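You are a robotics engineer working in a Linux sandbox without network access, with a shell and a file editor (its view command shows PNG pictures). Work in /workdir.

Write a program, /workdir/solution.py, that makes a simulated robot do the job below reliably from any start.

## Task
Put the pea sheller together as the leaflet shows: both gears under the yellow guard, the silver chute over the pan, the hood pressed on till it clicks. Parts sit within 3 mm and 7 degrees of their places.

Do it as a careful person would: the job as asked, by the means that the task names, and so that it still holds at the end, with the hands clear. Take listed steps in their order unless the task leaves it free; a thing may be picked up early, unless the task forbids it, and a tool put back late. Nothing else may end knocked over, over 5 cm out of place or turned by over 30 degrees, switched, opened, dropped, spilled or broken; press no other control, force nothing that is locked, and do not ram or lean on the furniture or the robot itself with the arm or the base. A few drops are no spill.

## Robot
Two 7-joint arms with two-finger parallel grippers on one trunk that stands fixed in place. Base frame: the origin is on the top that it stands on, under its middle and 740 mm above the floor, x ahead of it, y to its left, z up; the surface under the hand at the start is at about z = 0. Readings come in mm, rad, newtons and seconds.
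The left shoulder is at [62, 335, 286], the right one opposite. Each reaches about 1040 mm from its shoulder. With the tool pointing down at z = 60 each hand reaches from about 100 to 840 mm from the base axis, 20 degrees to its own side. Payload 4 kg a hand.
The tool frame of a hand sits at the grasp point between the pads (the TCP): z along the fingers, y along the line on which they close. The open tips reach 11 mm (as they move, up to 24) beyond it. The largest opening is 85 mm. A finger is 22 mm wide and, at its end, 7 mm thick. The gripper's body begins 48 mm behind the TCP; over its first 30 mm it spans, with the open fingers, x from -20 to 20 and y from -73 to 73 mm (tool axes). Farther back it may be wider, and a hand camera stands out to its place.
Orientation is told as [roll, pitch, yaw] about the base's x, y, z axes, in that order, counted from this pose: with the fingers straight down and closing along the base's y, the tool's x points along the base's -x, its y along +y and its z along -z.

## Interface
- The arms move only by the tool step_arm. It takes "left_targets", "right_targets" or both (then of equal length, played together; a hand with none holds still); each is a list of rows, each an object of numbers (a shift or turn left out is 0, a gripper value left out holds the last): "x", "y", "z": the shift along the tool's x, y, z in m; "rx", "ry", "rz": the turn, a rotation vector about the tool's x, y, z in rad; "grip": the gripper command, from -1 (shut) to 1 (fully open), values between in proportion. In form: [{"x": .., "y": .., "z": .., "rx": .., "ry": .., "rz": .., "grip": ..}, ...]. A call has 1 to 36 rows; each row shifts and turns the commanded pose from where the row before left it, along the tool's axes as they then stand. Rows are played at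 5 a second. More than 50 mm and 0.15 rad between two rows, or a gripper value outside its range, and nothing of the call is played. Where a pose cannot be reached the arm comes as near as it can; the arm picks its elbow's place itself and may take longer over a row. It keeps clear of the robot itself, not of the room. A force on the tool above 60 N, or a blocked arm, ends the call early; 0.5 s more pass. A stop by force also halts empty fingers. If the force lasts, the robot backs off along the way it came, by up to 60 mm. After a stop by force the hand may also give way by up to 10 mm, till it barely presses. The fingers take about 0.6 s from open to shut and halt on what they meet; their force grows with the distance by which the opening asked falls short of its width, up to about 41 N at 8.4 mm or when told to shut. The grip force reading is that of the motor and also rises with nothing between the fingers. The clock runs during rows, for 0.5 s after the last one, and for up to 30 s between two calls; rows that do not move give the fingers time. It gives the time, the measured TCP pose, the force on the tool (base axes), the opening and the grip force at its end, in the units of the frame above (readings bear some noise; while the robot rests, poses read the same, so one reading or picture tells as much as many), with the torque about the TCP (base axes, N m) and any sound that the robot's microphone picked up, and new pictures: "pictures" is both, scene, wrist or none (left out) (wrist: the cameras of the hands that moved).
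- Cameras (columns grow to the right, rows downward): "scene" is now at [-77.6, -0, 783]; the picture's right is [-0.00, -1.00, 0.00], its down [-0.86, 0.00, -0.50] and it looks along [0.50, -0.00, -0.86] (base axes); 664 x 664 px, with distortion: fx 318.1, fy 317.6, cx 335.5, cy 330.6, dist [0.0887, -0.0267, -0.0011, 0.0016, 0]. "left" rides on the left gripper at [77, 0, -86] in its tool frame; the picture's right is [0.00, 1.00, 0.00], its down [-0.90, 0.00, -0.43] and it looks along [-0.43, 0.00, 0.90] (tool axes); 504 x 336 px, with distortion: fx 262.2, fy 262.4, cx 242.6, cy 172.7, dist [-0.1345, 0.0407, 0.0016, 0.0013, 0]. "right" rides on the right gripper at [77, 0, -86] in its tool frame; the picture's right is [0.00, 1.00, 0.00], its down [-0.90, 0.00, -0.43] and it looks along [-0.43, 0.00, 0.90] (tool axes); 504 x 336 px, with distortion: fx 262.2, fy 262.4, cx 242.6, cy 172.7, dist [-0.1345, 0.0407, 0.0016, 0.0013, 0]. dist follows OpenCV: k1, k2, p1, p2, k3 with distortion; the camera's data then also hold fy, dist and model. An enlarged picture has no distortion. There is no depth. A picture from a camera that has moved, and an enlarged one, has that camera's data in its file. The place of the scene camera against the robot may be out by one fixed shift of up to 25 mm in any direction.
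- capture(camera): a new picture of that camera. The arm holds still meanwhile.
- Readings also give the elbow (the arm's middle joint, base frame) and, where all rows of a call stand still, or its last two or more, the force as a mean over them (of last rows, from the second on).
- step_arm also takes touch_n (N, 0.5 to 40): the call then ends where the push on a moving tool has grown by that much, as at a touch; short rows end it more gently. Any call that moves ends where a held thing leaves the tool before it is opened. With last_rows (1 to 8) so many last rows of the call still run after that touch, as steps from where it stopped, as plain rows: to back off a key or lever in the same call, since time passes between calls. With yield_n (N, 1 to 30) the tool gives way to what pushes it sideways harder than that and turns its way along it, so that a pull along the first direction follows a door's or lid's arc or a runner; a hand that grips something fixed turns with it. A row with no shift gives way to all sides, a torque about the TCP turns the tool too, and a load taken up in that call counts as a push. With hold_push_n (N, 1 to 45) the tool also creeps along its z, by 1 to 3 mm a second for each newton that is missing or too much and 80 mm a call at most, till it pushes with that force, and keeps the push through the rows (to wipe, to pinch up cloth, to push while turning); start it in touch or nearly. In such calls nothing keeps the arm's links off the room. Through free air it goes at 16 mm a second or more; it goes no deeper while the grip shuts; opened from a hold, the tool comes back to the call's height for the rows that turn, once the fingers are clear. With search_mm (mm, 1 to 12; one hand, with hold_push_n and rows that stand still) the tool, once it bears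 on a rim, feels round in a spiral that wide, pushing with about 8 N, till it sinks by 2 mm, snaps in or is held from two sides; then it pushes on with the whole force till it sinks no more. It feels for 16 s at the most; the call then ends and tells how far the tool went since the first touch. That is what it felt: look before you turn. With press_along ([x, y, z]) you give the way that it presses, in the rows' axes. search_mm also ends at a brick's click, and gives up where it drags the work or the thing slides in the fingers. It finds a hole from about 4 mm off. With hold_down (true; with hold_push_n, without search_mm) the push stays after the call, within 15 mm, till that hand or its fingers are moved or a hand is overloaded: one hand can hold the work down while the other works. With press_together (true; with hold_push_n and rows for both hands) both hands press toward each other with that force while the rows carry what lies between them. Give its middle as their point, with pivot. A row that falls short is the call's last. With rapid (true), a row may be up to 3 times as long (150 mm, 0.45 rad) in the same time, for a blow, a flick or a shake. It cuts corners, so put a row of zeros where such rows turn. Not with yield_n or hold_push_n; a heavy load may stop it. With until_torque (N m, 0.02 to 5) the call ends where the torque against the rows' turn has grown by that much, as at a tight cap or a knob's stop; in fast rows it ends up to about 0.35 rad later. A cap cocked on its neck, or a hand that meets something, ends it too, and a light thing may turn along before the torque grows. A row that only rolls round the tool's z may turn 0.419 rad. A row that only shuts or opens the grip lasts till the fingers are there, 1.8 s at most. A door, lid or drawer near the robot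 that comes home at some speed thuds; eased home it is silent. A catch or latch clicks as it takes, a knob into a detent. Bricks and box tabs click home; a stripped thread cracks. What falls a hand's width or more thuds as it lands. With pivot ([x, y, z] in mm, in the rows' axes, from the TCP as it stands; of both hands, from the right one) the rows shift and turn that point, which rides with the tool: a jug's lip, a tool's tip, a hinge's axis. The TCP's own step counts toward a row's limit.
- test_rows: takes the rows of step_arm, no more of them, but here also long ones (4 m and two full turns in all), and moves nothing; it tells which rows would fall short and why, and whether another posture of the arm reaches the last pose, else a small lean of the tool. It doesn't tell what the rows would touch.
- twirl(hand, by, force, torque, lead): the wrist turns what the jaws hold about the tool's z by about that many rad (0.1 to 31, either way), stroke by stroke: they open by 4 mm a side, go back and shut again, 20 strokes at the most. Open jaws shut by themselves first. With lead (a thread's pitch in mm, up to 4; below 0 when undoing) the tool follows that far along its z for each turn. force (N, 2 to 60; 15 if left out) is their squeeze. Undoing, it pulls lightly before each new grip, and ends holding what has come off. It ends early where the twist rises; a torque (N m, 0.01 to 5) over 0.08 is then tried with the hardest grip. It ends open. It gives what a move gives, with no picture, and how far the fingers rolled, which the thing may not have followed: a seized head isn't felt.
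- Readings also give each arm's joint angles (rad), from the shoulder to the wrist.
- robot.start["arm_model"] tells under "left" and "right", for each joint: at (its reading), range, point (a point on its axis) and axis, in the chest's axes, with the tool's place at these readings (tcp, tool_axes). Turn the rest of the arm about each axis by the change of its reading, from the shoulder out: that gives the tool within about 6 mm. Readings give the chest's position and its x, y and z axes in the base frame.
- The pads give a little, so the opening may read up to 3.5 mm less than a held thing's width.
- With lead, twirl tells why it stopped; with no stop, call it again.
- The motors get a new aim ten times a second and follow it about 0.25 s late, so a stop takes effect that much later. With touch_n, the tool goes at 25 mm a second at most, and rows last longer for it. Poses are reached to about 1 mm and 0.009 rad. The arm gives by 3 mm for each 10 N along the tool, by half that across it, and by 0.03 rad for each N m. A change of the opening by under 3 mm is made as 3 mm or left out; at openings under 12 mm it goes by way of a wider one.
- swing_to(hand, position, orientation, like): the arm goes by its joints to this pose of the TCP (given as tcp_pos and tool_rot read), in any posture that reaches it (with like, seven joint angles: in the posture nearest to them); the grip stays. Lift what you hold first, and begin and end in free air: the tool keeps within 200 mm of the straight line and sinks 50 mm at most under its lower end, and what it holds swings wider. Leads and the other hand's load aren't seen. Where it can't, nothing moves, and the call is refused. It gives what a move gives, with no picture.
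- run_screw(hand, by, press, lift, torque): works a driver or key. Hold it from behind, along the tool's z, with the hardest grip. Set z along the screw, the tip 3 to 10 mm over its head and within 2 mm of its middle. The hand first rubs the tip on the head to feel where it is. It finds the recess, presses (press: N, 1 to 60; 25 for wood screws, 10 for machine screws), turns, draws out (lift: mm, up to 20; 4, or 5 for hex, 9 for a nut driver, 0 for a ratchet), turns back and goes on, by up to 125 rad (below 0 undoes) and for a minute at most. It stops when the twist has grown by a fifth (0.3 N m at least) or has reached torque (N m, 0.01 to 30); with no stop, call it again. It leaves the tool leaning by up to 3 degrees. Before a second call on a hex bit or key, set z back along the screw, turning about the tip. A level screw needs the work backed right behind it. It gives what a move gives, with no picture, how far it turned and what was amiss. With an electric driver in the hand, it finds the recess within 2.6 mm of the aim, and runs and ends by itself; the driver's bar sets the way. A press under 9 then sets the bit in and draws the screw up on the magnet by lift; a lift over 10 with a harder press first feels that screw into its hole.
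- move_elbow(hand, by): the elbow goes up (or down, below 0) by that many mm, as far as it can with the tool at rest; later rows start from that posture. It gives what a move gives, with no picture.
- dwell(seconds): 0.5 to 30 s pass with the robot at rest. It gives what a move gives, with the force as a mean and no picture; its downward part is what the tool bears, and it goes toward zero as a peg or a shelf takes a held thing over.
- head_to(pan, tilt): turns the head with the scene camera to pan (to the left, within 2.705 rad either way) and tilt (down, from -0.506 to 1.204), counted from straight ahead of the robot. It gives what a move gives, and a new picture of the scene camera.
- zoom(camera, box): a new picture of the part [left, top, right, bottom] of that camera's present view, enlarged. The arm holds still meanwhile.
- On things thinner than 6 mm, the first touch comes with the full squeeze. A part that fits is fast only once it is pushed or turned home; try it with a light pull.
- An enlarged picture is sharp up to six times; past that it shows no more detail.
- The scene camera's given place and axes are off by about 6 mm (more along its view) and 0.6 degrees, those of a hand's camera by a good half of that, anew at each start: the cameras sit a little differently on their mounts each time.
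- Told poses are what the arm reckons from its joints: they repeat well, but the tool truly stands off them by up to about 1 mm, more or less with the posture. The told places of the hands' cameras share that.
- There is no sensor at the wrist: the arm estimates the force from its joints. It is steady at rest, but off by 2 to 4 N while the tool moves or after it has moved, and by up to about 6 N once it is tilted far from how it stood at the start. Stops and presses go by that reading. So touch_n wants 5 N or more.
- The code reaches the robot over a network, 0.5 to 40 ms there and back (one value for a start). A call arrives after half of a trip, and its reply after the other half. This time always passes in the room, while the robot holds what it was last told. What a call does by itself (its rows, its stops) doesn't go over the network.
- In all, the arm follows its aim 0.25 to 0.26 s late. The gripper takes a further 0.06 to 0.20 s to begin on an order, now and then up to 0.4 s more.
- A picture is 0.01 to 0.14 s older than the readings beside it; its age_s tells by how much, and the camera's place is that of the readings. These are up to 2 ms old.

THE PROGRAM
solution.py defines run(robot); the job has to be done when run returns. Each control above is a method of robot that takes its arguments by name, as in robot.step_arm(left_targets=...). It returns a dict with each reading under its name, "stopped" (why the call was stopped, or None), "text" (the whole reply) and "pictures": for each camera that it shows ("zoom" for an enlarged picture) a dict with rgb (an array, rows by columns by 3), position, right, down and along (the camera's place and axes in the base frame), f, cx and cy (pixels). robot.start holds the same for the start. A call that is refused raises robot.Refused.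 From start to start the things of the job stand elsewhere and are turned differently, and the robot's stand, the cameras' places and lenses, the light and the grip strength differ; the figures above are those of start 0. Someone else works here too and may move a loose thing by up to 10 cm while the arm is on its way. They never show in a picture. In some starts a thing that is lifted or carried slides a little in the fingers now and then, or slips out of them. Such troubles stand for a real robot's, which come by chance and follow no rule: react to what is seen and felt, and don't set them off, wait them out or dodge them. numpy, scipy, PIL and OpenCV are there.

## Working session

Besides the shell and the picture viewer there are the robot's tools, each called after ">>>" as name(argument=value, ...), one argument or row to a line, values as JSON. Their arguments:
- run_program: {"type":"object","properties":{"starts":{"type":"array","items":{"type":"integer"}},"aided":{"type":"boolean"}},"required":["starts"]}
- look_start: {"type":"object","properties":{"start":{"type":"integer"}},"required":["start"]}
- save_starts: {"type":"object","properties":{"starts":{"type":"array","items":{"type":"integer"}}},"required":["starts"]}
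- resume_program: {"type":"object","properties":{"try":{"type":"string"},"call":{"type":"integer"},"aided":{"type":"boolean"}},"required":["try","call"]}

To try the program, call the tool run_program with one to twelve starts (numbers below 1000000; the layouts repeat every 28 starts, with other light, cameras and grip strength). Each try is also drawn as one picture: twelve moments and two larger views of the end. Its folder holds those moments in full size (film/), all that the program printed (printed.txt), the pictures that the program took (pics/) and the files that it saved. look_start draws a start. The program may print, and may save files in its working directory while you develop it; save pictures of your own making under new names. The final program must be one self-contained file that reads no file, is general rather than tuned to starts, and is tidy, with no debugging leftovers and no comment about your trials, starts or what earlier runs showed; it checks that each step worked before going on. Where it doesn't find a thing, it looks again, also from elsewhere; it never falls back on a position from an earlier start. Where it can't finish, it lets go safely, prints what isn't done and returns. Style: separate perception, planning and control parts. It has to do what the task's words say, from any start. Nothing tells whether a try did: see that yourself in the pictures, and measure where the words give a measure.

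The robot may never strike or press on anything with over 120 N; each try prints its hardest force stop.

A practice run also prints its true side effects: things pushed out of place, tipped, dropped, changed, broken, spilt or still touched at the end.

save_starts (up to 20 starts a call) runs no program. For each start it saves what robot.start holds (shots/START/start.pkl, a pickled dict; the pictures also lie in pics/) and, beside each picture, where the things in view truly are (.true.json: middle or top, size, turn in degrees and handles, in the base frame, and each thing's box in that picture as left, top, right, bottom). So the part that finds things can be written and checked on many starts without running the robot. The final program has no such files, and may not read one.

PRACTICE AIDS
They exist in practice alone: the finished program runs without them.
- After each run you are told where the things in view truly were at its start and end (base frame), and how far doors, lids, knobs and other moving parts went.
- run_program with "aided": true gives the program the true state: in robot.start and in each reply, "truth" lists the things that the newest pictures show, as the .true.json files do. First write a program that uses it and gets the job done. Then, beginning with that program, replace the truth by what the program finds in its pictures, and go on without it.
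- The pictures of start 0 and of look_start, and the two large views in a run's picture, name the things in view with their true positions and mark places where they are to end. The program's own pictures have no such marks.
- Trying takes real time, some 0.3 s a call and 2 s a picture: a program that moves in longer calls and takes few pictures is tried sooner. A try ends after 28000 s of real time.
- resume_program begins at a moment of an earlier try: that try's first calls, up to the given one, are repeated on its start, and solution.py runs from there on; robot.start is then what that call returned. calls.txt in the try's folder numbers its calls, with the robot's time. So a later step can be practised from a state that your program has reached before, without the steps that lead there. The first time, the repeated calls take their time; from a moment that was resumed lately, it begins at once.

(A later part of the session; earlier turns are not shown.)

```bash
cd /workdir && cat src/30_perception.py
```

```text
# =============================================================================================
# Perception: finding the drawings in pictures
# =============================================================================================

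SURE = .5       # the score from which a sighting counts


def ramp(value, zero, one):
    return np.clip((value - zero) / (one - zero), 0, 1)


def hues_of(rgb):
    """Logarithms of red against green, of blue against green and of the brightness."""
    red, green, blue = np.moveaxis(rgb.astype(np.float32) + 4, -1, 0)
    return np.log(np.array([red / green, blue / green, (red + green + blue) / 3]))


def quartered(image):
    return cv2.resize(image, None, fx=1 / 4, fy=1 / 4, interpolation=cv2.INTER_AREA)


def grey(red, blue):
    return ramp(np.abs(red), .3, .18) * ramp(np.abs(blue + .04), .34, .22)


PAINTS = {
    'red': lambda red, blue, light: ramp(red, .2, .45) * ramp(red + blue, -.05, .2),
    'green': lambda red, blue, light: ramp(red, -.03, -.15) * ramp(blue, .02, -.08),
    'yellow': lambda red, blue, light: ramp(blue, -.12, -.3) * ramp(red, -.08, .03) * ramp(red, .8, .6)
    * ramp(light, -1.5, -1),
    'wood': lambda red, blue, light: ramp(blue, -.1, -.22) * ramp(red, -.02, .08) * ramp(red, .7, .5),
    'white': lambda red, blue, light: grey(red, blue) * ramp(light, -1.1, -.6),
    'silver': lambda red, blue, light: grey(red, blue),
    'shade': lambda red, blue, light: np.ones_like(light),
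    'black': lambda red, blue, light: grey(red, blue) * ramp(light, -.1, -.45),
}


class View:
    """A picture without distortion, the camera that took it, and the known bodies in it."""

    def __init__(self, rgb, f, middle, camera, hiders=(), light=None):
        self.rgb, self.f, self.middle, self.camera = rgb, f, np.array(middle, float), camera
        self.hiders = list(hiders)
        self.light = np.median(hues_of(rgb[::8, ::8])[2]) if light is None else light
        self._paints = {}

    @property
    def eye(self):
        return self.camera[:3, 3]

    def pixels(self, points):
        local = apply(inverse(self.camera), points)
        return local[..., :2] / np.maximum(local[..., 2:], 1) * self.f + self.middle

    def points_at(self, pixels, on, normal=Z):
        """Where the pixels' rays meet the plane through the point 'on'."""
        rays = np.insert((pixels - self.middle) / self.f, 2, 1, axis=-1) @ self.camera[:3, :3].T
        return self.eye + rays * np.abs(((on - self.eye) @ normal) / (rays @ normal))[..., None]

    def grain(self, point):
        """Millimetres per pixel at a point."""
        return apply(inverse(self.camera), point)[2] / self.f

    def crop(self, point, radius, grain):
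        """The view round a point, resampled to that many millimetres per pixel."""
        scale, half = self.grain(point) / grain, int(radius / grain)
        shift = half - self.pixels(point) * scale
        source = cv2.GaussianBlur(self.rgb, (0, 0), .45 / scale) if scale < .7 else self.rgb
        rgb = cv2.warpAffine(source, np.c_[np.eye(2) * scale, shift], (2 * half + 1,) * 2,
                             borderMode=cv2.BORDER_REPLICATE)
        return View(rgb, self.f * scale, self.middle * scale + shift, self.camera, self.hiders, self.light)

    def shows(self, points):
        """Which points lie in the picture with nothing before them."""
        pixels = self.pixels(points)
        shown = np.all((pixels > 2) & (pixels < np.array(self.rgb.shape[1::-1]) - 3), axis=1)
        return shown & in_sight(points, self.eye, self.hiders)

    def tones(self):
        return cv2.GaussianBlur((255 * (self.rgb / 255) ** .7).astype(np.float32), (0, 0), .8)

    def hues(self):
        return hues_of(cv2.GaussianBlur(self.rgb, (0, 0), 1))

    def paint(self, name):
        """How well each pixel goes with a colour."""
        if name not in self._paints:
            self._paints[name] = PAINTS[name](self.hues[0], self.hues[1], self.hues[2] - self.light)
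        return self._paints[name]

    def slopes(self):
        return [cv2.Sobel(self.tones, cv2.CV_32F, *order) / 8 for order in ((1, 0), (0, 1))]

    def texture(self):
        """The products xx, yy and xy of the sharp edges' unit normals, at a quarter of the size."""
        right, down = self.slopes
        products = np.stack([np.sum(a * b, axis=2) for a, b in ((right, right), (down, down), (right, down))], axis=2)
        power = products[..., :1] + products[..., 1:2] + 1e-6
        return quartered(products / power * ramp(np.sqrt(power), 5, 14))

    def strokes(self):
        """For eight directions, how surely an edge that faces that way runs through or near each pixel."""
        right, down = self.slopes
        maps = []
        for angle in np.arange(8) * np.pi / 8:
            c, s = np.float32(np.cos(angle)), np.float32(np.sin(angle))
            across, along = np.linalg.norm(c * right + s * down, axis=2), np.linalg.norm(c * down - s * right, axis=2)
            line = np.zeros((3, 3), np.uint8)
            line[1 + round(s), 1 + round(c)] = line[1 - round(s), 1 - round(c)] = 1
            ridge = ramp(across - along, 1, 6) * (across >= cv2.dilate(across, line))
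            maps.append(np.maximum.reduce([weight * cv2.dilate(ridge, np.ones((size, size), np.uint8))
                                           for size, weight in ((1, 1), (3, .75), (5, .25))]))
        return np.array(maps)


def in_sight(points, eye, bodies):
    """Which points none of the bodies hides from the eye."""
    shown = np.ones(len(points), bool)
    rays = points - eye
    for body in bodies:
        nearest = np.clip(rays @ (body.centre - eye) / np.sum(rays * rays, axis=1), 0, 1)
        test = shown & (np.linalg.norm(eye + rays * nearest[:, None] - body.centre, axis=1) < body.shape.radius)
        if test.any():
            shown[test] = ~body.hides(points[test], eye, body.blur)
    return shown


def outline(view, shape, at, most):
    """The edge points of a shape that a view shows, their pixels, the directions across the edges there,
    and what share they are of all that face the camera."""
    points, tangents = shape.edges_seen(apply(inverse(at), view.eye), most)
    shown = view.shows(apply(at, points))
    pixels = view.pixels(apply(at, points[shown]))
    along = unit(view.pixels(apply(at, points[shown] + .5 * tangents[shown])) - pixels)
    return points[shown], pixels, along[:, ::-1] * (-1, 1), shown.sum() / max(len(shown), 1)


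def painted(view, shape, at, most):
    """For each colour of a shape, the pixels at which a view should show it."""
    points, paints = shape.skin_seen(apply(inverse(at), view.eye), most)
    points = apply(at, points)
    shown = view.shows(points)
    pixels = np.round(view.pixels(points)).astype(int)
    groups = {name: pixels[shown & (paints == name)] for name in shape.paints}
    return {name: group for name, group in groups.items() if len(group) > 3}


def nearest_edges(view, pixels, across, reach):
    """How far across each pixel the best edge within reach lies, and how clear it is."""
    steps = np.arange(-reach - 2, reach + 3)
    lines = pixels[:, None] + across[:, None] * steps[:, None]
    profile = 0
    for side in range(-2, 3):
        at = (lines + side * across[:, None, ::-1] * (1, -1)).astype(np.float32)
        profile += cv2.remap(view.tones, at[..., 0], at[..., 1], cv2.INTER_LINEAR, borderMode=cv2.BORDER_REPLICATE) / 5
    slope = np.linalg.norm(profile[:, 2:] - profile[:, :-2], axis=2) / 2
    middle = slope[:, 1:-1]
    peaks = (middle >= slope[:, :-2]) & (middle > slope[:, 2:]) & (middle > 2)
    merit = peaks * np.sqrt(middle) * np.exp(-.5 * (steps[2:-2] / (.6 * reach)) ** 2)
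    rows, best = np.arange(len(pixels)), merit.argmax(axis=1)
    before, peak, after = (slope[rows, best + k] for k in range(3))
    offsets = steps[2:-2][best] + .5 * (before - after) / np.minimum(before - 2 * peak + after, -1e-6)
    found = merit[rows, best] > 0
    return np.where(found, offsets, 0), found * np.minimum(peak / 8, 1)


def adjust(shape, views, placing, spread, reaches, start=0):
    """The unknowns x that best lay the shape, at the pose placing(x, view), onto the edges in all views.
    The unknowns are expected near zero, within their spread."""
    spread = np.array(spread, float)
    x = np.zeros(len(spread)) + start
    for reach in reaches:
        matches, weights, scales = [], [], []
        for view in views:
            at = placing(x, view)
            points, pixels, across, _ = outline(view, shape, at, 900)
            if len(points):
                span = max(2, int(reach / view.grain(apply(at, shape.middle))))
                offsets, clearness = nearest_edges(view, pixels, across, span)
                matches.append((view, points, pixels + across * offsets[:, None], across))
                weights.append(clearness)
                scales.append(np.full(len(points), .4 * span))
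        if not matches:
            break

        def misses(trial):
            return np.concatenate([np.sum((view.pixels(apply(placing(trial, view), points)) - targets) * across, axis=1)
                                   for view, points, targets, across in matches])
        miss, weights, scales = misses(x), np.concatenate(weights), np.concatenate(scales)
        slopes = np.array([(misses(x + probe / 1000) - miss) * 1000 for probe in np.diag(spread)]).T
        step = np.zeros(len(x))
        for _ in range(6):
            trusted = slopes.T * weights / (1 + ((miss + slopes @ step) / scales) ** 2) ** 2 / 2
            step = np.linalg.solve(trusted @ slopes + np.eye(len(x)), -trusted @ miss - x / spread)
        x = x + step * spread
    return x


@dataclass(eq=False)
class Sighting:
    pose: np.ndarray
    score: float = 0.0
    shown: float = 0.0


def judge(view, shape, at):
    """How well a shape at a pose accounts for what the view shows there."""
    _, pixels, across, shown = outline(view, shape, at, 600)
    colours = [view.paint(name)[spots[:, 1], spots[:, 0]].mean() for name, spots in painted(view, shape, at, 80).items()]
    if len(pixels) < 12 or not colours:
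        return Sighting(at)
    slack = np.hypot(.7, .35 / view.grain(apply(at, shape.middle)))
    offsets, clearness = nearest_edges(view, pixels, across, int(2 * slack + 1))
    edges = np.mean(ramp(clearness, .1, .6) * np.exp(-.5 * (offsets / slack) ** 2))
    return Sighting(at, edges * ramp(min(colours), 0, .65) * ramp(shown, .05, .3), shown)


def refine(view, shape, guess, spread, reach, axes=np.eye(3)):
    """Fit a shape that is near a guess; spread bounds the shifts and turns of its middle in the given axes."""
    pivot = pose(apply(guess, shape.middle), axes)
    rest = inverse(pivot) @ guess
    finest = np.clip(2.5 * view.grain(pivot[:3, 3]), .5, reach)
    x = adjust(shape, [view], lambda x, _: pivot @ nudge(x) @ rest, spread, np.geomspace(reach, finest, 6))
    return judge(view, shape, pivot @ nudge(x) @ rest)


def coarse_grain(shape):
    return max(.75, shape.radius / 40)


def turn_steps(shape, span):
    """Angles up to span either way, close enough together for a search."""
    count = int(np.ceil(span * shape.radius / (2.8 * coarse_grain(shape))))
    return np.arange(-count, count + 1) * span / max(count, 1)


def locate(view, shape, guesses, reach, spread, axes=np.eye(3)):
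    """The best sighting of a shape within reach (across and down the picture) of any of the guesses, which
    share about one middle. They are slid in the plane of the first two axes; the best few are then fitted."""
    middle, grain = apply(guesses[0], shape.middle), coarse_grain(shape)
    size = np.linalg.norm(shape.verts - shape.middle, axis=1).max()
    patch = view.crop(middle, 1.3 * size + np.max(reach) + 6 * grain, grain)
    span = (np.ones(2) * reach / grain).astype(int)

    def slide(maps, pixels, *first):
        windows = sliding_window_view(maps, 2 * span[::-1] + 1, axis=(-2, -1))
        column, row = np.clip(np.round(pixels).astype(int) - span, 0, len(patch.rgb) - 2 * span - 1).T
        return windows[(*first, row, column)].sum(axis=0) / (len(pixels) + 4)
    ranked = []
    for guess in guesses:
        _, pixels, across, _ = outline(patch, shape, guess, 260)
        colours = [slide(patch.paint(name), spots) for name, spots in painted(patch, shape, guess, 40).items()]
        if len(pixels) > 10 and colours:
            facing = np.round(np.arctan2(across[:, 1], across[:, 0]) * 8 / np.pi).astype(int) % 8
            merit = slide(patch.strokes, pixels, facing) * (.3 + np.mean(colours, axis=0))
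            shift = np.array(np.unravel_index(merit.argmax(), merit.shape)[::-1]) - span
            start = apply(guess, shape.middle)
            moved = patch.points_at(patch.pixels(start) + shift, start, axes[:, 2]) - start
            ranked.append((merit.max(), shifted(guess, moved)))
    ranked.sort(key=lambda entry: -entry[0])
    best, tried = Sighting(guesses[0]), []
    for merit, guess in ranked:
        if len(tried) == 4 or merit < max(.3, .82 * ranked[0][0]):
            break
        if all(angle_between(guess, other) > .2 or gap_between(guess, other) > 3 * grain for other in tried):
            tried.append(guess)
            best = max(best, refine(view, shape, guess, spread, 2.8 * grain, axes), key=lambda seen: seen.score)
    return best


def lying_spread(kind):
    """How far a thing may be off its resting pose: rollers may lean on something, and the frame is first seen
    by a camera whose height is still in doubt."""
    if kind is FRAME:
        return 15, 15, 15, .0003, .0003, .2
    return (10, 10, 4, .06, .06, .2) if kind in (PLAIN, CRANK) else (10, 10, .5, .005, .005, .2)


def locate_lying(view, kind, point, reach, downs, floor):
    """Look for a kind of thing near a point, lying any way round with one of these sides down."""
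    guesses = []
    for down in downs:
        alike = sum(down @ twin[:3, :3] @ down > .99 for twin in kind.twins)
        middle = view.points_at(view.pixels(point), apply(kind.resting(down, 0, 0, 0, floor), kind.shape.middle))
        guesses += [kind.resting(down, *middle[:2], yaw, floor) for yaw in turn_steps(kind.shape, np.pi / alike)[1:]]
    return locate(view, kind.shape, guesses, reach, lying_spread(kind))


def blobs(view, kind, floor, allowed, most):
    """Points over a floor where the view shows unexplained corners in a kind's colour, the likeliest first."""
    shape = kind.shape
    height = apply(kind.resting(kind.downs[0], 0, 0, 0, floor), shape.middle)
    grain = view.grain(view.points_at(np.array(view.rgb.shape[1::-1]) / 2, height))
    size = min(shape.step * np.sqrt(shape.paints[shape.paint].sum()), 1.2 * shape.radius) / grain / 4
    colour, texture = quartered(view.paint(shape.paint)), view.texture
    rows, columns = np.nonzero(cv2.dilate(texture.sum(axis=2), np.ones((9, 9), np.uint8)) > .05)
    points = view.points_at(np.c_[columns, rows] * 4 + 1.5, Z * (floor + 1))
    free = np.zeros_like(colour)
    free[rows, columns] = allowed(points) & in_sight(points, view.eye, view.hiders)
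    xx, yy, xy = np.moveaxis(cv2.GaussianBlur(texture * free[..., None], (0, 0), size / 2), -1, 0)
    corners = np.maximum(xx + yy - np.hypot(xx - yy, 2 * xy), 0)
    likely = np.sqrt(corners * size) * cv2.GaussianBlur(colour * free, (0, 0), size / 2.5)
    peaks = (likely >= cv2.dilate(likely, np.ones((int(size) | 3,) * 2, np.uint8))) & (likely > .12)
    rows, columns = np.nonzero(peaks)
    order = np.argsort(-likely[rows, columns])[:most]
    return view.points_at(np.c_[columns, rows][order] * 4 + 1.5, height)


def discover(view, kind, count, allowed, downs, floor=0.0):
    """The poses of up to so many things of a kind that the view shows and that aren't known yet."""
    sightings, found = [], []
    for point in blobs(view, kind, floor, allowed, count + 5):
        sightings.append(locate_lying(view, kind, point, 7 + .35 * kind.shape.radius, downs, floor))
        if sum(seen.score > SURE + .15 for seen in sightings) == count:
            break
    for seen in sorted(sightings, key=lambda seen: -seen.score):
        if len(found) < count and judge(view, kind.shape, seen.pose).score > SURE:
            found.append(seen.pose)
            view.hiders.append(Body(kind.shape, seen.pose, 3))
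    return found


def discover_leaflet(view, allowed):
    """The leaflet's pose, or None. Its sheet is found as a patch of printed paper, and then fitted by its border."""
    blank = cv2.morphologyEx(cv2.blur(view.rgb, (3, 3)), cv2.MORPH_CLOSE, np.ones((35, 35), np.uint8))
    red, blue, light = hues_of(quartered(blank))
    ink = cv2.GaussianBlur(ramp(light - hues_of(quartered(view.rgb))[2], .05, .15), (0, 0), 4)
    paper = np.pad(grey(red, blue) * ramp(light - view.light, .15, .35) * ramp(blue - np.median(blue), -.02, -.07)
                   * ramp(ink, .05, .2), 1)
    corners = LEAFLET.shape.prisms[0].verts[[0, 1, 4]]
    across, up = (grid.reshape(-1, 1) for grid in np.meshgrid(*[np.linspace(-.06, 1.06, 10)] * 2))
    sheet = corners[0] + across * (corners[2] - corners[0]) + up * (corners[1] - corners[0])
    inside = ((np.abs(across - .5) < .5) & (np.abs(up - .5) < .5))[:, 0]
    weights = np.where(inside, 1 / inside.sum(), -1 / (~inside).sum())

    def paper_at(points):
        column, row = np.moveaxis(np.clip(view.pixels(points) / 4 + 1, 0, np.array(paper.shape[::-1]) - 1), -1, 0)
        return paper[row.astype(int), column.astype(int)]
    spots = np.stack(np.meshgrid(np.arange(0, 1100, 15.), np.arange(-800, 800, 15.), 0.), axis=-1).reshape(-1, 3)
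    spots = spots[allowed(spots) & (paper_at(spots + Z * sheet[:, 2].mean()) > .3)]
    if not len(spots):
        return None
    yaws = np.arange(90) * np.pi / 45
    merits = np.array([paper_at(spots[:, None] + apply(planar(0, 0, yaw), sheet)) @ weights for yaw in yaws])
    if merits.max() < .6:
        return None
    yaw, spot = np.unravel_index(merits.argmax(), merits.shape)
    blank = View(blank, view.f, view.middle, view.camera, view.hiders, view.light)
    return refine(blank, LEAFLET.shape, planar(*spots[spot, :2], yaws[yaw]), (15, 15, .1, 3e-4, 3e-4, .05), 14).pose


def lookalikes(kind, at):
    """The pose, and those that a poor view may have taken for it."""
    if kind is GUARD:
        return [at, at @ pose(kind.shape.centre) @ HALF_TURN @ pose(-kind.shape.centre)]
    if kind is CRANK:
        return [at, at @ pose(rotation=turn(X * (np.pi + np.sign(at[2, 1]) * .15)))]
    return [at]


def turned_about(at, point, rotvec):
    return pose(point, turn(rotvec)) @ pose(-point) @ at


def locate_near(view, kind, at, reach):
    """Look for a lying thing that was last seen at a pose."""
    middle = apply(at, kind.shape.middle)
    guesses = [turned_about(alike, middle, Z * yaw) for alike in lookalikes(kind, at)
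               for yaw in turn_steps(kind.shape, .3)]
    return locate(view, kind.shape, guesses, reach, lying_spread(kind))


def locate_held(view, kind, tool, grip):
    """Look for a part between the pads, where it may have slid or swung since it was at 'grip' in the tool's axes."""
    axes, pads = tool[:3, :3], apply(tool, 16 * Z)
    alikes = lookalikes(kind, tool @ grip) if kind is GUARD else [tool @ grip]
    guesses = [shifted(turned_about(alike, pads, axes[:, 1] * swing), axes[:, 2] * slide) for alike in alikes
               for swing in turn_steps(kind.shape, .4) for slide in (0, -3, 3, 6, 9)]
    return locate(view, kind.shape, guesses, (1.5, 10), (3, .4, 3, .015, .1, .015), axes)


def locate_seated(view, kind, seat):
    """Look for a part at its seat, or caught somewhat above it."""
    guesses = [shifted(seat, Z * height) for height in (0, 3, 6, 10, 15)]
    return locate(view, kind.shape, guesses, 2.5, (1.5, 1.5, 1.5, .05, .05, .03))


def calibrate(views, frame, spread):
    """The frame's pose, and the hand camera's error on its mount, from that camera's views of the frame."""
    spread, corners = np.r_[spread, 3.5, 3.5, 3.5, .008, .008, .008], thinned(FRAME.shape.verts, 20)
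    rough = [(view, locate_near(view, FRAME, frame, 18)) for view in views]

    def placing(x, view):
        return view.camera @ inverse(nudge(x[6:])) @ inverse(view.camera) @ frame @ nudge(x[:6])

    def misses(x):
        gaps = [view.pixels(apply(placing(x, view), corners)) - view.pixels(apply(seen.pose, corners))
                for view, seen in rough if seen.score > SURE]
        return np.r_[np.ravel(gaps) / 3, x / spread]
    start = least_squares(misses, np.zeros(12), x_scale=spread).x
    x = adjust(FRAME.shape, views, placing, spread, (3, 2.5, 2, 1.5, 1, 1, .7), start)
    score = np.mean([judge(view, FRAME.shape, placing(x, view)).score for view in views])
    return frame @ nudge(x[:6]), nudge(x[6:]), score


def stitched(tiles):
    """One view from enlarged pictures that a camera took from one place."""
    f = max(tile.f for tile in tiles)
    corners = [(np.array([(0, 0), tile.rgb.shape[1::-1]]) - tile.middle) * f / tile.f for tile in tiles]
    lo, hi = np.min(corners, axis=(0, 1)), np.max(corners, axis=(0, 1))
    rgb = np.zeros((*(hi - lo).astype(int)[::-1], 3), np.uint8)
    for tile in tiles:
        scale = f / tile.f
        cv2.warpAffine(tile.rgb, np.c_[np.eye(2) * scale, -lo - scale * tile.middle], rgb.shape[1::-1], rgb,
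                       cv2.INTER_CUBIC, cv2.BORDER_TRANSPARENT)
    return View(rgb, f, -lo, tiles[0].camera, tiles[0].hiders)
```

```bash
cd /workdir && cat src/40_planning.py
```

```text
# =============================================================================================
# Planning: the arms' geometry, grasps and routes
# =============================================================================================

HANDS = ('left', 'right')
TOOL_DOWN = np.diag([-1., 1., -1.])
LIMB_RADIUS = 48.0


@functools.cache
def draw_limb(length):
    angles = np.arange(8) * np.pi / 4
    return Shape([Prism(2, np.c_[np.cos(angles), np.sin(angles)] * (LIMB_RADIUS + 3), -40, length + 40)], 40)


class Chain:
    """The joints of one arm, from the robot's own model of it."""

    def __init__(self, model, chest):
        self.zero, self.limits = np.array(model['at']), np.array(model['range'])
        self.points, self.axes = apply(chest, model['point']), unit(np.array(model['axis']) @ chest[:3, :3].T)
        self.tool = chest @ pose(model['tcp'], Rotation.from_matrix(np.transpose(model['tool_axes'])).as_matrix())
        self.cross = np.array([np.cross(np.eye(3), axis) for axis in self.axes])
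        self.shoulder = np.r_[self.points[0, :2], self.points[1, 2]]
        self.side = np.sign(self.shoulder[1])
        self.wrist = apply(inverse(self.tool), self.points[5])
        self.span = np.linalg.norm(np.diff(self.points[[1, 3, 5]], axis=0), axis=1).sum()

    def forward(self, joints):
        """The tool's pose, and a point and the direction of each joint's axis."""
        angles = (joints - self.zero)[:, None, None]
        links = np.tile(np.eye(4), (7, 1, 1))
        links[:, :3, :3] += np.sin(angles) * self.cross + (1 - np.cos(angles)) * self.cross @ self.cross
        links[:, :3, 3] = self.points - np.einsum('nij,nj->ni', links[:, :3, :3], self.points)
        for k in range(1, 7):
            links[k] = links[k - 1] @ links[k]
        points = np.einsum('nij,nj->ni', links[:, :3, :3], self.points) + links[:, :3, 3]
        return links[6] @ self.tool, points, np.einsum('nij,nj->ni', links[:, :3, :3], self.axes)

    def follow(self, joints, goal):
        """The joints after a short move to a pose, made with the least motion as the robot makes it;
        None if the pose is out of reach that way."""
        for _ in range(25):
            tool, points, axes = self.forward(joints)
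            error = np.r_[(goal[:3, 3] - tool[:3, 3]) / 1000, cv2.Rodrigues(goal[:3, :3] @ tool[:3, :3].T)[0][:, 0]]
            if np.abs(error).max() < 5e-4:
                return joints
            jacobian = np.vstack([np.cross(axes, tool[:3, 3] - points).T / 1000, axes.T])
            for _ in range(2):
                step = jacobian.T @ np.linalg.solve(jacobian @ jacobian.T + 2e-5 * np.eye(6), error)
                stopped = np.where(step > 0, joints >= self.limits[:, 1], joints <= self.limits[:, 0])
                if not stopped.any():
                    break
                jacobian[:, stopped] = 0
            joints = np.clip(joints + step * min(1, .12 / np.abs(step).max()), *self.limits.T)
        return None

    def bearing(self, point):
        """The angle from straight ahead at which a point lies from the shoulder, toward the other arm."""
        return -self.side * np.arctan2(*(point - self.shoulder)[1::-1])

    def facing(self, point):
        """A plain posture, elbow up, toward a point."""
        return np.array([self.bearing(point), .6, 0, 1.5, 0, 1, 0])

    def roll_after(self, joints, spin, goal):
        """About where the last joint stands once the hand has gone to a goal, spinning so far about the upright."""
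        swing = self.bearing(apply(goal, self.wrist)) - self.bearing(self.skeleton(joints)[3])
        return joints[6] - swing - self.side * spin

    def slack(self, joints):
        """How far the joint that is nearest to its end still is from it."""
        return np.min(np.abs(joints[:, None] - self.limits))

    def skeleton(self, joints):
        """Foot, shoulder, elbow, wrist and the back of the hand."""
        tool, points, _ = self.forward(joints)
        return np.array([self.shoulder * (1, 1, 0), self.shoulder, points[3], points[5], apply(tool, -180 * Z)])

    def bodies(self, joints, width, blur):
        """The whole arm with its hand."""
        bones = self.skeleton(joints)
        limbs = [Body(draw_limb(round(np.linalg.norm(b - a), -1)), pose(a, rotation_between(Z, unit(b - a))), blur)
                 for a, b in zip(bones, bones[1:])]
        return limbs + [Body(draw_hand(round(width)), self.forward(joints)[0], blur)]


@dataclass(eq=False)
class Thing(Body):
    kind: Kind = None


def thing_at(kind, at):
    return Thing(kind.shape, at, kind=kind)


class Bench:
    """What is known of the table and of the things on it."""

    def __init__(self, spots):
        self.frame = None
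        self.loose, self.seated = [], []
        self.ground = [spot[:2] for spot in spots]

    def bodies(self, but=None):
        return [body for body in (self.frame, *self.loose, *self.seated) if body not in (None, but)]

    def add(self, kind, at):
        thing = thing_at(kind, at)
        self.loose.append(thing)
        self.ground.append(thing.centre[:2])

    def missing(self, kind):
        return kind.count - sum(thing.kind is kind for thing in self.loose + self.seated)

    def on_board(self, points):
        local, board = apply(inverse(self.frame.pose), points), FRAME.shape
        return np.all((local[..., :2] > board.lo[:2]) & (local[..., :2] < board.hi[:2]), axis=-1)


def depth_within(corners, points):
    """How far the points lie inside the convex outline of these corners on the table."""
    sides = ConvexHull(corners).equations
    return -np.max(points[:, :2] @ sides[:, :2].T + sides[:, 2], axis=1)


@dataclass(eq=False)
class Grasp:
    pinch: Pinch
    closing: np.ndarray     # the tool's pose in the part's axes as the jaws begin to close
    held: np.ndarray        # the same once the part has turned square with the pads
    cost: float


@dataclass(eq=False)
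class Load:
    kind: Kind
    grip: np.ndarray        # the part's pose in the tool's axes
    width: float


@dataclass(eq=False)
class Transfer:
    """How to bring a thing to its seat or, where that can't be done at once, to a better place on the table."""
    arm: object
    thing: Thing
    grasp: Grasp
    opening: float
    path: list              # from where the hand is to where it looks at the thing
    target: np.ndarray
    final: bool


def grasps_of(kind, down):
    """All grasps of a part that lies with that side down."""
    floor = np.max(kind.shape.verts @ down)
    for pinch in kind.pinches:
        if abs(pinch.axis @ down) > .2:
            continue
        point = np.array(pinch.point, float)
        sink = unit(down - pinch.axis * (pinch.axis @ down))
        depth = min(pinch.depth, floor - point @ down - 3.2)
        for side, tilt, skew in itertools.product(SIDES, np.radians(np.arange(-66, 67, 11)), pinch.skews):
            across = side * pinch.axis
            ahead = np.cross(across, sink)
            along = sink * np.cos(tilt) + ahead * np.sin(tilt)
            tips = point + sink * (depth - 11 * abs(np.sin(tilt))) + ahead * 7 * np.sin(tilt)
            held = pose(tips - along * tip_reach(pinch.width), np.c_[np.cross(across, along), across, along])
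            cost = pinch.cost + 1.2 * abs(tilt) + 3 * abs(skew)
            yield Grasp(pinch, turned_about(held, point, down * skew), held, cost)


def lean_of(tool):
    return np.arccos(np.clip(-tool[2, 2], -1, 1))


def spin_between(a, b):
    """The turn about the upright that takes one pose nearest to the other."""
    change = b[:3, :3] @ a[:3, :3].T
    return np.arctan2(change[1, 0] - change[0, 1], change[0, 0] + change[1, 1])


def backed(tool, distance):
    return tool @ pose(-distance * Z)


def between(start, goal, longest, widest=.14):
    """Poses along the straight way to the goal, no more than so far and so wide apart."""
    count = int(np.ceil(max(1, gap_between(start, goal) / longest, angle_between(start, goal) / widest)))
    return [part_way(start, goal, share) for share in np.arange(1, count + 1) / count]


def crossing(corners, start, goal, spin):
    """Waypoints along a line through the corners, on which the tool spins about the upright as it tilts."""
    tilt = rotvec_of(start[:3, :3].T @ turn(-Z * spin) @ goal[:3, :3])
    lengths = np.cumsum(np.r_[0, np.linalg.norm(np.diff(corners, axis=0), axis=1) + 1])
    knots = lengths / lengths[-1]
    count = max(1, int(np.ceil((abs(spin) + np.linalg.norm(tilt)) / .8)))
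    return [pose([np.interp(share, knots, column) for column in np.transpose(corners)],
                 turn(Z * spin * share) @ start[:3, :3] @ turn(tilt * share))
            for share in np.unique(np.round(np.r_[knots, np.arange(count) / count], 3))]


@functools.cache
def feelers(shape, most):
    """Points that stand for a shape in tests for collisions."""
    return np.vstack([shape.verts, thinned(shape.points, most), thinned(shape.skin, most)])


def hand_points(width, load, most):
    points = feelers(draw_hand(round(width)), most)
    return np.vstack([points, apply(load.grip, feelers(load.kind.shape, most))]) if load else points


LOOK_BACK = 90.0        # how far short of a grasp the hand stops to look
HOVER = 14.0            # how far above the mouth of its seat a part is looked at


class Planner:
    """Finds grasps and routes that keep clear of all that is known. 'confirm' asks the robot about a path."""

    def __init__(self, arms, bench, confirm):
        self.arms, self.bench, self.confirm = arms, bench, confirm
        self.air = [point[:2] for arm in arms for joints in (arm.joints, arm.ready)
                    for point in arm.chain.skeleton(joints)]

    def obstacles(self, arm, but=None, parked=True):
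        """All that an arm has to keep clear of, with the other arm parked or where it now is."""
        other, = (other for other in self.arms if other is not arm)
        return self.bench.bodies(but) + (other.parked if parked else other.bodies()) + [Body(HEAD_POST, np.eye(4))]

    @staticmethod
    def hand_clearance(tool, width, obstacles, load=None, most=1500):
        points = apply(tool, hand_points(width, load, most))
        lo, hi = points.min(0), points.max(0)
        return min([lo[2], 20.0] + [body.clearance(points) for body in obstacles if body.near(lo - 20, hi + 20)])

    def limbs_clear(self, arm, joints, obstacles):
        bones = arm.chain.skeleton(joints)[1:]
        balls = np.vstack([np.linspace(a, b, 8) for a, b in zip(bones, bones[1:])])[2:]
        lo, hi = balls.min(0) - 80, balls.max(0) + 80
        return (lo[2] > -15 and depth_within(self.air + self.bench.ground, bones).min() > -70
                and all(body.clearance(balls, LIMB_RADIUS) > 8 for body in obstacles if body.near(lo, hi)))

    def can_hold(self, arm, tool, obstacles):
        """Whether the arm, elbow up, has room to hold its hand at a pose."""
        joints = arm.chain.follow(arm.chain.facing(tool[:3, 3]), tool)
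        return joints is not None and self.limbs_clear(arm, joints, obstacles)

    def trace(self, arm, joints, waypoints, obstacles, width=None, load=None, margin=0.0):
        """The joints after a path, or None if it is out of reach or blocked. Without a width the hand isn't tested."""
        for start, goal in zip(waypoints, waypoints[1:]):
            for tool in between(start, goal, 30, .15):
                slack, joints = arm.chain.slack(joints), arm.chain.follow(joints, tool)
                if joints is None or arm.chain.slack(joints) < .03 < slack or not self.limbs_clear(arm, joints, obstacles):
                    return None
                if width is not None and self.hand_clearance(tool, width, obstacles + [arm.foot], load, 150) < margin:
                    return None
        return joints

    def routes(self, arm, joints, start, goal, obstacles, width, load=None):
        """Ways through free air, each with the joints at its end: up, across and down, the lowest first."""
        if gap_between(start, goal) < 45 and angle_between(start, goal) < .5:
            end = self.trace(arm, joints, [start, goal], obstacles, width, None, 1)
            if end is not None:
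                yield [goal], end
        hang = max(-np.min(hand_points(width, load, 150) @ tool[2, :3]) for tool in (start, goal))
        spin = spin_between(start, goal)
        spins = sorted((spin, spin - np.copysign(2 * np.pi, spin)),
                       key=lambda turning: abs(arm.chain.roll_after(joints, turning, goal)) // 2.8 + abs(turning) / 7)
        for turning, detour, height in itertools.product(spins, (False, True), (105, 172, 290)):
            if abs(arm.chain.roll_after(joints, turning, goal)) > 3.9:
                continue
            up, over = (shifted(tool, Z * max(0, height + hang - tool[2, 3])) for tool in (start, goal))
            hub = np.r_[350, .3 * arm.chain.shoulder[1], max(up[2, 3], over[2, 3])]
            across = crossing([up[:3, 3]] + [hub] * detour + [over[:3, 3]], start, goal, turning)
            end = self.trace(arm, joints, [start, up], obstacles)
            if end is not None:
                end = self.trace(arm, end, across, obstacles, width, load, 15)
            if end is not None:
                end = self.trace(arm, end, [over, goal], obstacles, width, load, 2)
            if end is not None and np.all(np.abs(end[::2]) < arm.chain.limits[::2, 1] - .15):
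                yield across + [goal], end

    def route(self, arm, goal):
        """A way from where the hand is to a pose, or None."""
        obstacles = self.obstacles(arm, parked=False)
        for path, _ in self.routes(arm, arm.joints, arm.tool, goal, obstacles, arm.width, arm.load):
            if self.confirm(arm, path):
                return path
        return None

    @staticmethod
    def strain(arm, tool):
        """A cost for a pose that rises toward the ends of the arm's reach."""
        reach = np.linalg.norm(apply(tool, arm.chain.wrist) - arm.chain.shoulder)
        if not 258 < reach < arm.chain.span - 8:
            return np.inf
        return reach / 1500 + max(0, 310 - reach) / 100 + max(0, reach - arm.chain.span + 50) / 40

    def opening_for(self, arm, thing, grasp):
        """How wide to open for a grasp, or None if there is no room for it."""
        obstacles = self.obstacles(arm, thing)
        tool, width = thing.pose @ grasp.closing, grasp.pinch.width
        if not self.can_hold(arm, tool, obstacles):
            return None
        obstacles.append(arm.foot)
        askew = angle_between(grasp.closing, grasp.held)
        if self.hand_clearance(tool, width, obstacles) < 1.5:
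            return None
        if askew > .05:
            squared = apply(tool @ inverse(grasp.held), feelers(thing.shape, 150))
            if min(body.clearance(squared) for body in obstacles) < 2:
                return None
        for spare, margin in ((22, 2.5), (14, 2.5), (8, 1.5)):
            opening = min(85, width + spare + 40 * askew)
            ways = (tool, backed(tool, 25), backed(tool, 55), shifted(tool, 30 * Z), shifted(tool, 70 * Z))
            if (self.hand_clearance(tool, opening, [thing]) > 1.5
                    and all(self.hand_clearance(at, opening, obstacles) > margin for at in ways)):
                return opening
        return None

    def picks(self, things):
        """All grasps of these things that are within reach, with their costs."""
        for thing in things:
            down, thing.pose = thing.kind.down_of(thing.pose)
            for grasp, arm in itertools.product(grasps_of(thing.kind, down), self.arms):
                tool = thing.pose @ grasp.closing
                cost = grasp.cost + self.strain(arm, tool) + .08 * abs(spin_between(arm.tool, tool))
                if cost < np.inf:
                    at_hand = gap_between(arm.tool, backed(tool, LOOK_BACK)) < 30
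                    yield cost - .4 * at_hand, arm, thing, grasp

    def seat_poses(self, step, frame):
        return [frame @ pose(step.seat) @ way for way in step.turns]

    def can_seat(self, arm, step, target, held, width):
        """Whether the hand has room to set a part at its seat and to let go of it."""
        tool = shifted(target @ held, Z * step.drop)
        obstacles = [self.bench.frame, *self.bench.seated]
        return (lean_of(tool) < step.lean and self.strain(arm, tool) < np.inf
                and all(self.hand_clearance(shifted(tool, Z * up), width + spare, obstacles) > .8
                        for up, spare in ((0, 0), (0, 8), (12, 8), (30, 8))))

    def carry(self, arm, thing, grasp, opening, target, hover, final):
        """A transfer by this grasp, if the arm can make all of it."""
        tool, load = thing.pose @ grasp.closing, Load(thing.kind, inverse(grasp.held), grasp.pinch.width)
        look, lifted, end = backed(tool, LOOK_BACK), shifted(tool, 25 * Z), target @ grasp.held
        above, others = shifted(end, Z * hover), self.obstacles(arm, thing)
        if not self.can_hold(arm, end, others):
            return None
        for path, joints in itertools.islice(self.routes(arm, arm.joints, arm.tool, look, others + [thing], opening), 2):
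            joints = self.trace(arm, joints, [look, tool, lifted], others)
            if joints is None:
                continue
            for onward, last in itertools.islice(self.routes(arm, joints, lifted, above, others, load.width, load), 2):
                if (self.trace(arm, last, [above, end], others) is not None
                        and self.confirm(arm, path + [tool] + onward + [end])):
                    return Transfer(arm, thing, grasp, opening, path, target, final)
        return None

    def direct(self, step, picks):
        """A transfer straight into the frame."""
        options = []
        for (cost, arm, thing, grasp), target in itertools.product(picks, self.seat_poses(step, self.bench.frame.pose)):
            tool = target @ grasp.held
            if lean_of(tool) < step.lean:
                cost += lean_of(tool) + self.strain(arm, tool) + .08 * abs(spin_between(thing.pose @ grasp.held, tool))
                options.append((cost, arm, thing, grasp, target))
        for _, arm, thing, grasp, target in sorted(options, key=lambda option: option[0]):
            if self.can_seat(arm, step, target, grasp.held, grasp.pinch.width):
                opening = self.opening_for(arm, thing, grasp)
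                hover = step.mouth + HOVER - step.seat[2]
                transfer = opening and self.carry(arm, thing, grasp, opening, target, hover, True)
                if transfer:
                    return transfer
        return None

    def spots(self, arm, load, down, near, but=None):
        """Free places on the table where the hand can lay its load that side down, and take it again from above."""
        kind, held = load.kind, inverse(load.grip)
        if self.hand_clearance(kind.resting(down, 0, 0, 0) @ held, load.width, []) < 2:
            return
        grid = np.stack(np.meshgrid(np.arange(140, 720, 35), np.arange(-490, 500, 35)), axis=-1).reshape(-1, 2)
        reach = np.min([np.linalg.norm(grid - other.chain.shoulder[:2], axis=1) for other in self.arms], axis=0)
        inside = depth_within(self.bench.ground, grid) > .6 * kind.shape.radius
        grid = grid[inside & (reach > 290) & (reach < 650)]
        obstacles = self.obstacles(arm, but) + [arm.foot]
        easiest = sorted(grasps_of(kind, down), key=lambda grasp: grasp.cost)[:2]
        for x, y in grid[np.argsort(np.linalg.norm(grid - near[:2, 3], axis=1))]:
            if min(body.clearance(np.array([(x, y, 10.)]), 18) for body in obstacles) < 20:
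                continue
            poses = [kind.resting(down, x, y, yaw) for yaw in np.arange(12) * np.pi / 6]
            for at in sorted(poses, key=lambda at: angle_between(at @ held, near)):
                points = apply(at, feelers(kind.shape, 150))
                if (self.strain(arm, at @ held) < .6 and min(body.clearance(points) for body in obstacles) > 18
                        and self.hand_clearance(shifted(at @ held, 12 * Z), load.width + 20, obstacles, most=150) > 10
                        and self.hand_clearance(at @ held, load.width + 20, obstacles, most=150) > 1.5
                        and any(self.hand_clearance(shifted(at @ grasp.held, 5 * Z), 85, obstacles, most=150) > 8
                                for grasp in easiest)):
                    yield at

    def indirect(self, picks):
        """A transfer to a place on the table from which the part is easier to take, turned upright if it isn't."""
        options = []
        for cost, arm, thing, grasp in picks:
            kind, now = thing.kind, thing.kind.down_of(thing.pose)[0]
            for down, twin in itertools.product(kind.downs, kind.twins):
                tool = kind.resting(down, 0, 0, 0) @ twin @ grasp.held
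                gain = kind.readiness(down) - kind.readiness(now)
                if abs(tool[2, 1]) < .2 and lean_of(tool) < 1.2 and (gain > .3 or down is now):
                    options.append((cost + lean_of(tool) - 6 * gain, arm, thing, grasp, down, twin))
        for _, arm, thing, grasp, down, twin in sorted(options, key=lambda option: option[0]):
            opening = self.opening_for(arm, thing, grasp)
            if opening:
                load = Load(thing.kind, inverse(twin @ grasp.held), grasp.pinch.width)
                for spot in itertools.islice(self.spots(arm, load, down, thing.pose @ grasp.closing, thing), 0, 12, 4):
                    transfer = self.carry(arm, thing, grasp, opening, spot @ twin, 25, False)
                    if transfer:
                        return transfer
        return None

    def transfer(self, step, things):
        picks = list(self.picks(things))
        return self.direct(step, picks) or self.indirect(picks)

    def lookouts(self, arm, target, distance, bearings):
        """Poses from which the hand's camera looks at a point, turned by these angles from its shoulder's line."""
        toward = target - arm.chain.shoulder
        for bearing, tilt in bearings:
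            tool = pose(rotation=turn(Z * (np.arctan2(toward[1], toward[0]) + bearing * arm.chain.side)) @ TOOL_DOWN @ turn(Y * tilt))
            yield shifted(tool, target - apply(tool @ arm.mount, distance * Z))
```

```bash
cd /workdir && cat src/50_control.py
```

```text
# =============================================================================================
# Control: the arms and the cameras
# =============================================================================================

def tool_pose(position, angles):
    return pose(position, Rotation.from_euler('xyz', angles).as_matrix() @ TOOL_DOWN)


def camera_pose(picture):
    axes = np.c_[picture['right'], picture['down'], picture['along']]
    return pose(picture['position'], Rotation.from_matrix(axes).as_matrix())


class Arm:
    """One arm: what was last read of it, and what it holds."""

    def __init__(self, name, start):
        self.name = name
        self.chain = Chain(start['arm_model'][name], pose(start['chest position'], np.transpose(start['chest axes'])))
        self.ready = np.array([.1, .1, 0, 1.1, 0, 1.65, 1.57])
        self.home = self.chain.forward(self.ready)[0]
        self.parked = self.chain.bodies(self.ready, 85, 8)
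        self.foot = self.parked[0]
        self.load = None
        self.read(start)
        self.aim = self.tool
        self.mount = inverse(self.tool) @ camera_pose(start['pictures'][name])

    def read(self, reply):
        self.tool = tool_pose(reply[f'{self.name}_tcp_pos'], reply[f'{self.name}_tool_rot'])
        self.joints = np.array(reply[f'{self.name}_joint angles'], float)
        self.width = float(np.clip(reply[f'{self.name}_gripper_width'], 0, 85))
        self.force = np.array(reply[f'{self.name}_force'], float)
        self._bodies = None

    def sent_to(self, aim):
        """Keep track of the commanded pose, from which rows count. It isn't told, but each call ends close to it."""
        close = gap_between(aim, self.tool) < 2.5 and angle_between(aim, self.tool) < .025
        self.aim = part_way(aim, self.tool, .15 if close else 1)

    @property
    def at_home(self):
        return gap_between(self.tool, self.home) < 15

    def bodies(self):
        self._bodies = self._bodies or self.chain.bodies(self.joints, self.width, 8)
        return self._bodies

    def hand(self):
        return Body(draw_hand(round(self.load.width if self.load else self.width)), self.tool, .8)

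    def held(self):
        return Body(self.load.kind.shape, self.tool @ self.load.grip, 1)


class Rig:
    """The robot's controls, in poses instead of rows."""

    def __init__(self, robot):
        self.robot = robot
        self.arms = [Arm(name, robot.start) for name in HANDS]
        self.heard = ''

    def call(self, control, **arguments):
        reply = getattr(self.robot, control)(**arguments)
        for arm in self.arms:
            if f'{arm.name}_tcp_pos' in reply:
                arm.read(reply)
        self.heard += str(reply.get('heard') or '')
        return reply

    @staticmethod
    def rows(start, poses):
        steps = [inverse(a) @ b for a, b in zip([start] + poses, poses)]
        return [dict(zip(('x', 'y', 'z', 'rx', 'ry', 'rz'), map(float, np.r_[step[:3, 3] / 1000, rotvec_of(step)])))
                for step in steps]

    def reaches(self, arm, waypoints):
        """Whether the robot says that the arm can follow a path once the other one is parked."""
        try:
            reply = self.robot.test_rows(**{f'{arm.name}_targets': self.rows(arm.aim, waypoints[:36])})
        except self.robot.Refused:
            return False
        in_the_way = 'other arm' in reply['text'] and not all(other.at_home for other in self.arms if other is not arm)
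        return in_the_way or 'fall short' not in reply['text']

    def play(self, arm, poses, **options):
        """Go through the poses, one a row; whether that ended unhindered."""
        for first in range(0, len(poses), 36):
            batch = poses[first:first + 36]
            stopped = self.call('step_arm', **{f'{arm.name}_targets': self.rows(arm.aim, batch)}, **options)['stopped']
            arm.sent_to(arm.tool if stopped else batch[-1])
            if stopped:
                return False
        return True

    def travel(self, arm, waypoints, stride=47):
        """Go along straight lines through free air, halting at corners; whether the hand got there."""
        poses, ends = [], [arm.aim] + waypoints
        for index, (start, goal) in enumerate(zip(ends, waypoints)):
            if gap_between(start, goal) > .02 or angle_between(start, goal) > .001:
                poses += between(start, goal, stride)
                onward = ends[min(index + 2, len(waypoints))] - goal
                if gap_between(start, goal) > 8 and unit((goal - start)[:3, 3]) @ unit(onward[:3, 3]) < .8:
                    poses.append(goal)
        return (self.play(arm, poses or waypoints[-1:])
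                and gap_between(arm.tool, waypoints[-1]) < 6 and angle_between(arm.tool, waypoints[-1]) < .05)

    def settle(self, arm):
        """With the hand at home, bring the joints back to their usual posture."""
        angles = Rotation.from_matrix(arm.home[:3, :3] @ TOOL_DOWN.T).as_euler('xyz')
        with contextlib.suppress(self.robot.Refused):
            self.call('swing_to', hand=arm.name, position=arm.home[:3, 3].tolist(), orientation=angles.tolist(),
                      like=arm.ready.tolist())
            arm.sent_to(arm.home)

    def feel(self, arm, goal, stride, touch):
        """Go slowly to a pose, and stop if the push on the tool grows by 'touch' newtons."""
        return self.play(arm, between(arm.aim, goal, stride), touch_n=touch)

    def set_jaws(self, arm, width):
        self.call('step_arm', **{f'{arm.name}_targets': [{'grip': float(np.clip(width / 42.5 - 1, -1, 1))}]})

    def press(self, arm, newtons, seconds):
        """Push along the tool with that force."""
        self.call('step_arm', **{f'{arm.name}_targets': [{'z': 0.0}] * round(5 * seconds)}, hold_push_n=newtons)
        arm.sent_to(arm.tool)


class Cameras:
    """Takes enlarged pictures, with each camera's pose corrected by what has been learnt of its error."""

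    def __init__(self, rig, bench):
        self.rig, self.bench = rig, bench
        self.lenses = rig.robot.start['pictures']
        self.errors = {name: np.eye(4) for name in self.lenses}

    def frame_of(self, name, camera, points):
        """The box in a camera's plain picture that holds these points."""
        lens = self.lenses[name]
        local = apply(inverse(camera @ self.errors[name]), points)
        flat = np.clip(local[:, :2] / np.maximum(local[:, 2:], 1), -1.1, 1.1)
        squared = np.sum(flat ** 2, axis=1, keepdims=True)
        first, second = lens.get('dist', (0, 0))[:2]
        pixels = flat * (1 + first * squared + second * squared ** 2) * lens['f'] + (lens['cx'], lens['cy'])
        size = np.array(lens['rgb'].shape[1::-1])
        lo, hi = np.clip(pixels.min(0), 0, size), np.clip(pixels.max(0), 0, size)
        extent = size * np.clip(np.max((hi - lo) / size), .22, 1)
        corner = np.clip((lo + hi - extent) / 2, 0, size - extent)
        return corner, extent

    def take(self, name, corner, extent, hiders):
        size = np.tile(self.lenses[name]['rgb'].shape[1::-1], 2)
        frame = np.clip(np.r_[corner, corner + extent], 0, size)
        picture = self.rig.call('zoom', camera=name, box=[int(side) for side in frame])['pictures']['zoom']
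        return View(picture['rgb'], picture['f'], (picture['cx'], picture['cy']),
                    camera_pose(picture) @ self.errors[name], hiders)

    def tiled(self, name, corner, extent, hiders):
        return stitched([self.take(name, corner + extent / 2 * np.array(tile) - 4, extent / 2 + 8, hiders)
                         for tile in itertools.product((0, 1), repeat=2)])

    def robot_bodies(self, but=None):
        return [Body(HEAD_POST, np.eye(4), 4)] + [body for arm in self.rig.arms if arm is not but for body in arm.bodies()]

    def overview(self):
        """The whole table, as the scene camera sees it."""
        corners = np.array([(x, y, 0) for x in (-40, 1090) for y in (-560, 520)])
        return self.tiled('scene', *self.frame_of('scene', camera_pose(self.lenses['scene']), corners), self.robot_bodies())

    def all_round(self, arm):
        """All that a hand's camera sees."""
        size = np.array(self.lenses[arm.name]['rgb'].shape[1::-1])
        return self.tiled(arm.name, np.zeros(2), size, self.robot_bodies(arm) + [arm.foot, arm.hand()])

    def close_up(self, arm, points, margin, but=None):
        """The space round these points, as a hand's camera sees it."""
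        around = (np.asarray(points)[:, None] + margin * np.vstack([np.eye(3), -np.eye(3)])).reshape(-1, 3)
        hiders = [arm.hand(), Body(HEAD_POST, np.eye(4), 2), arm.foot, *self.bench.bodies(but)]
        return self.take(arm.name, *self.frame_of(arm.name, arm.tool @ arm.mount, around), hiders)
```

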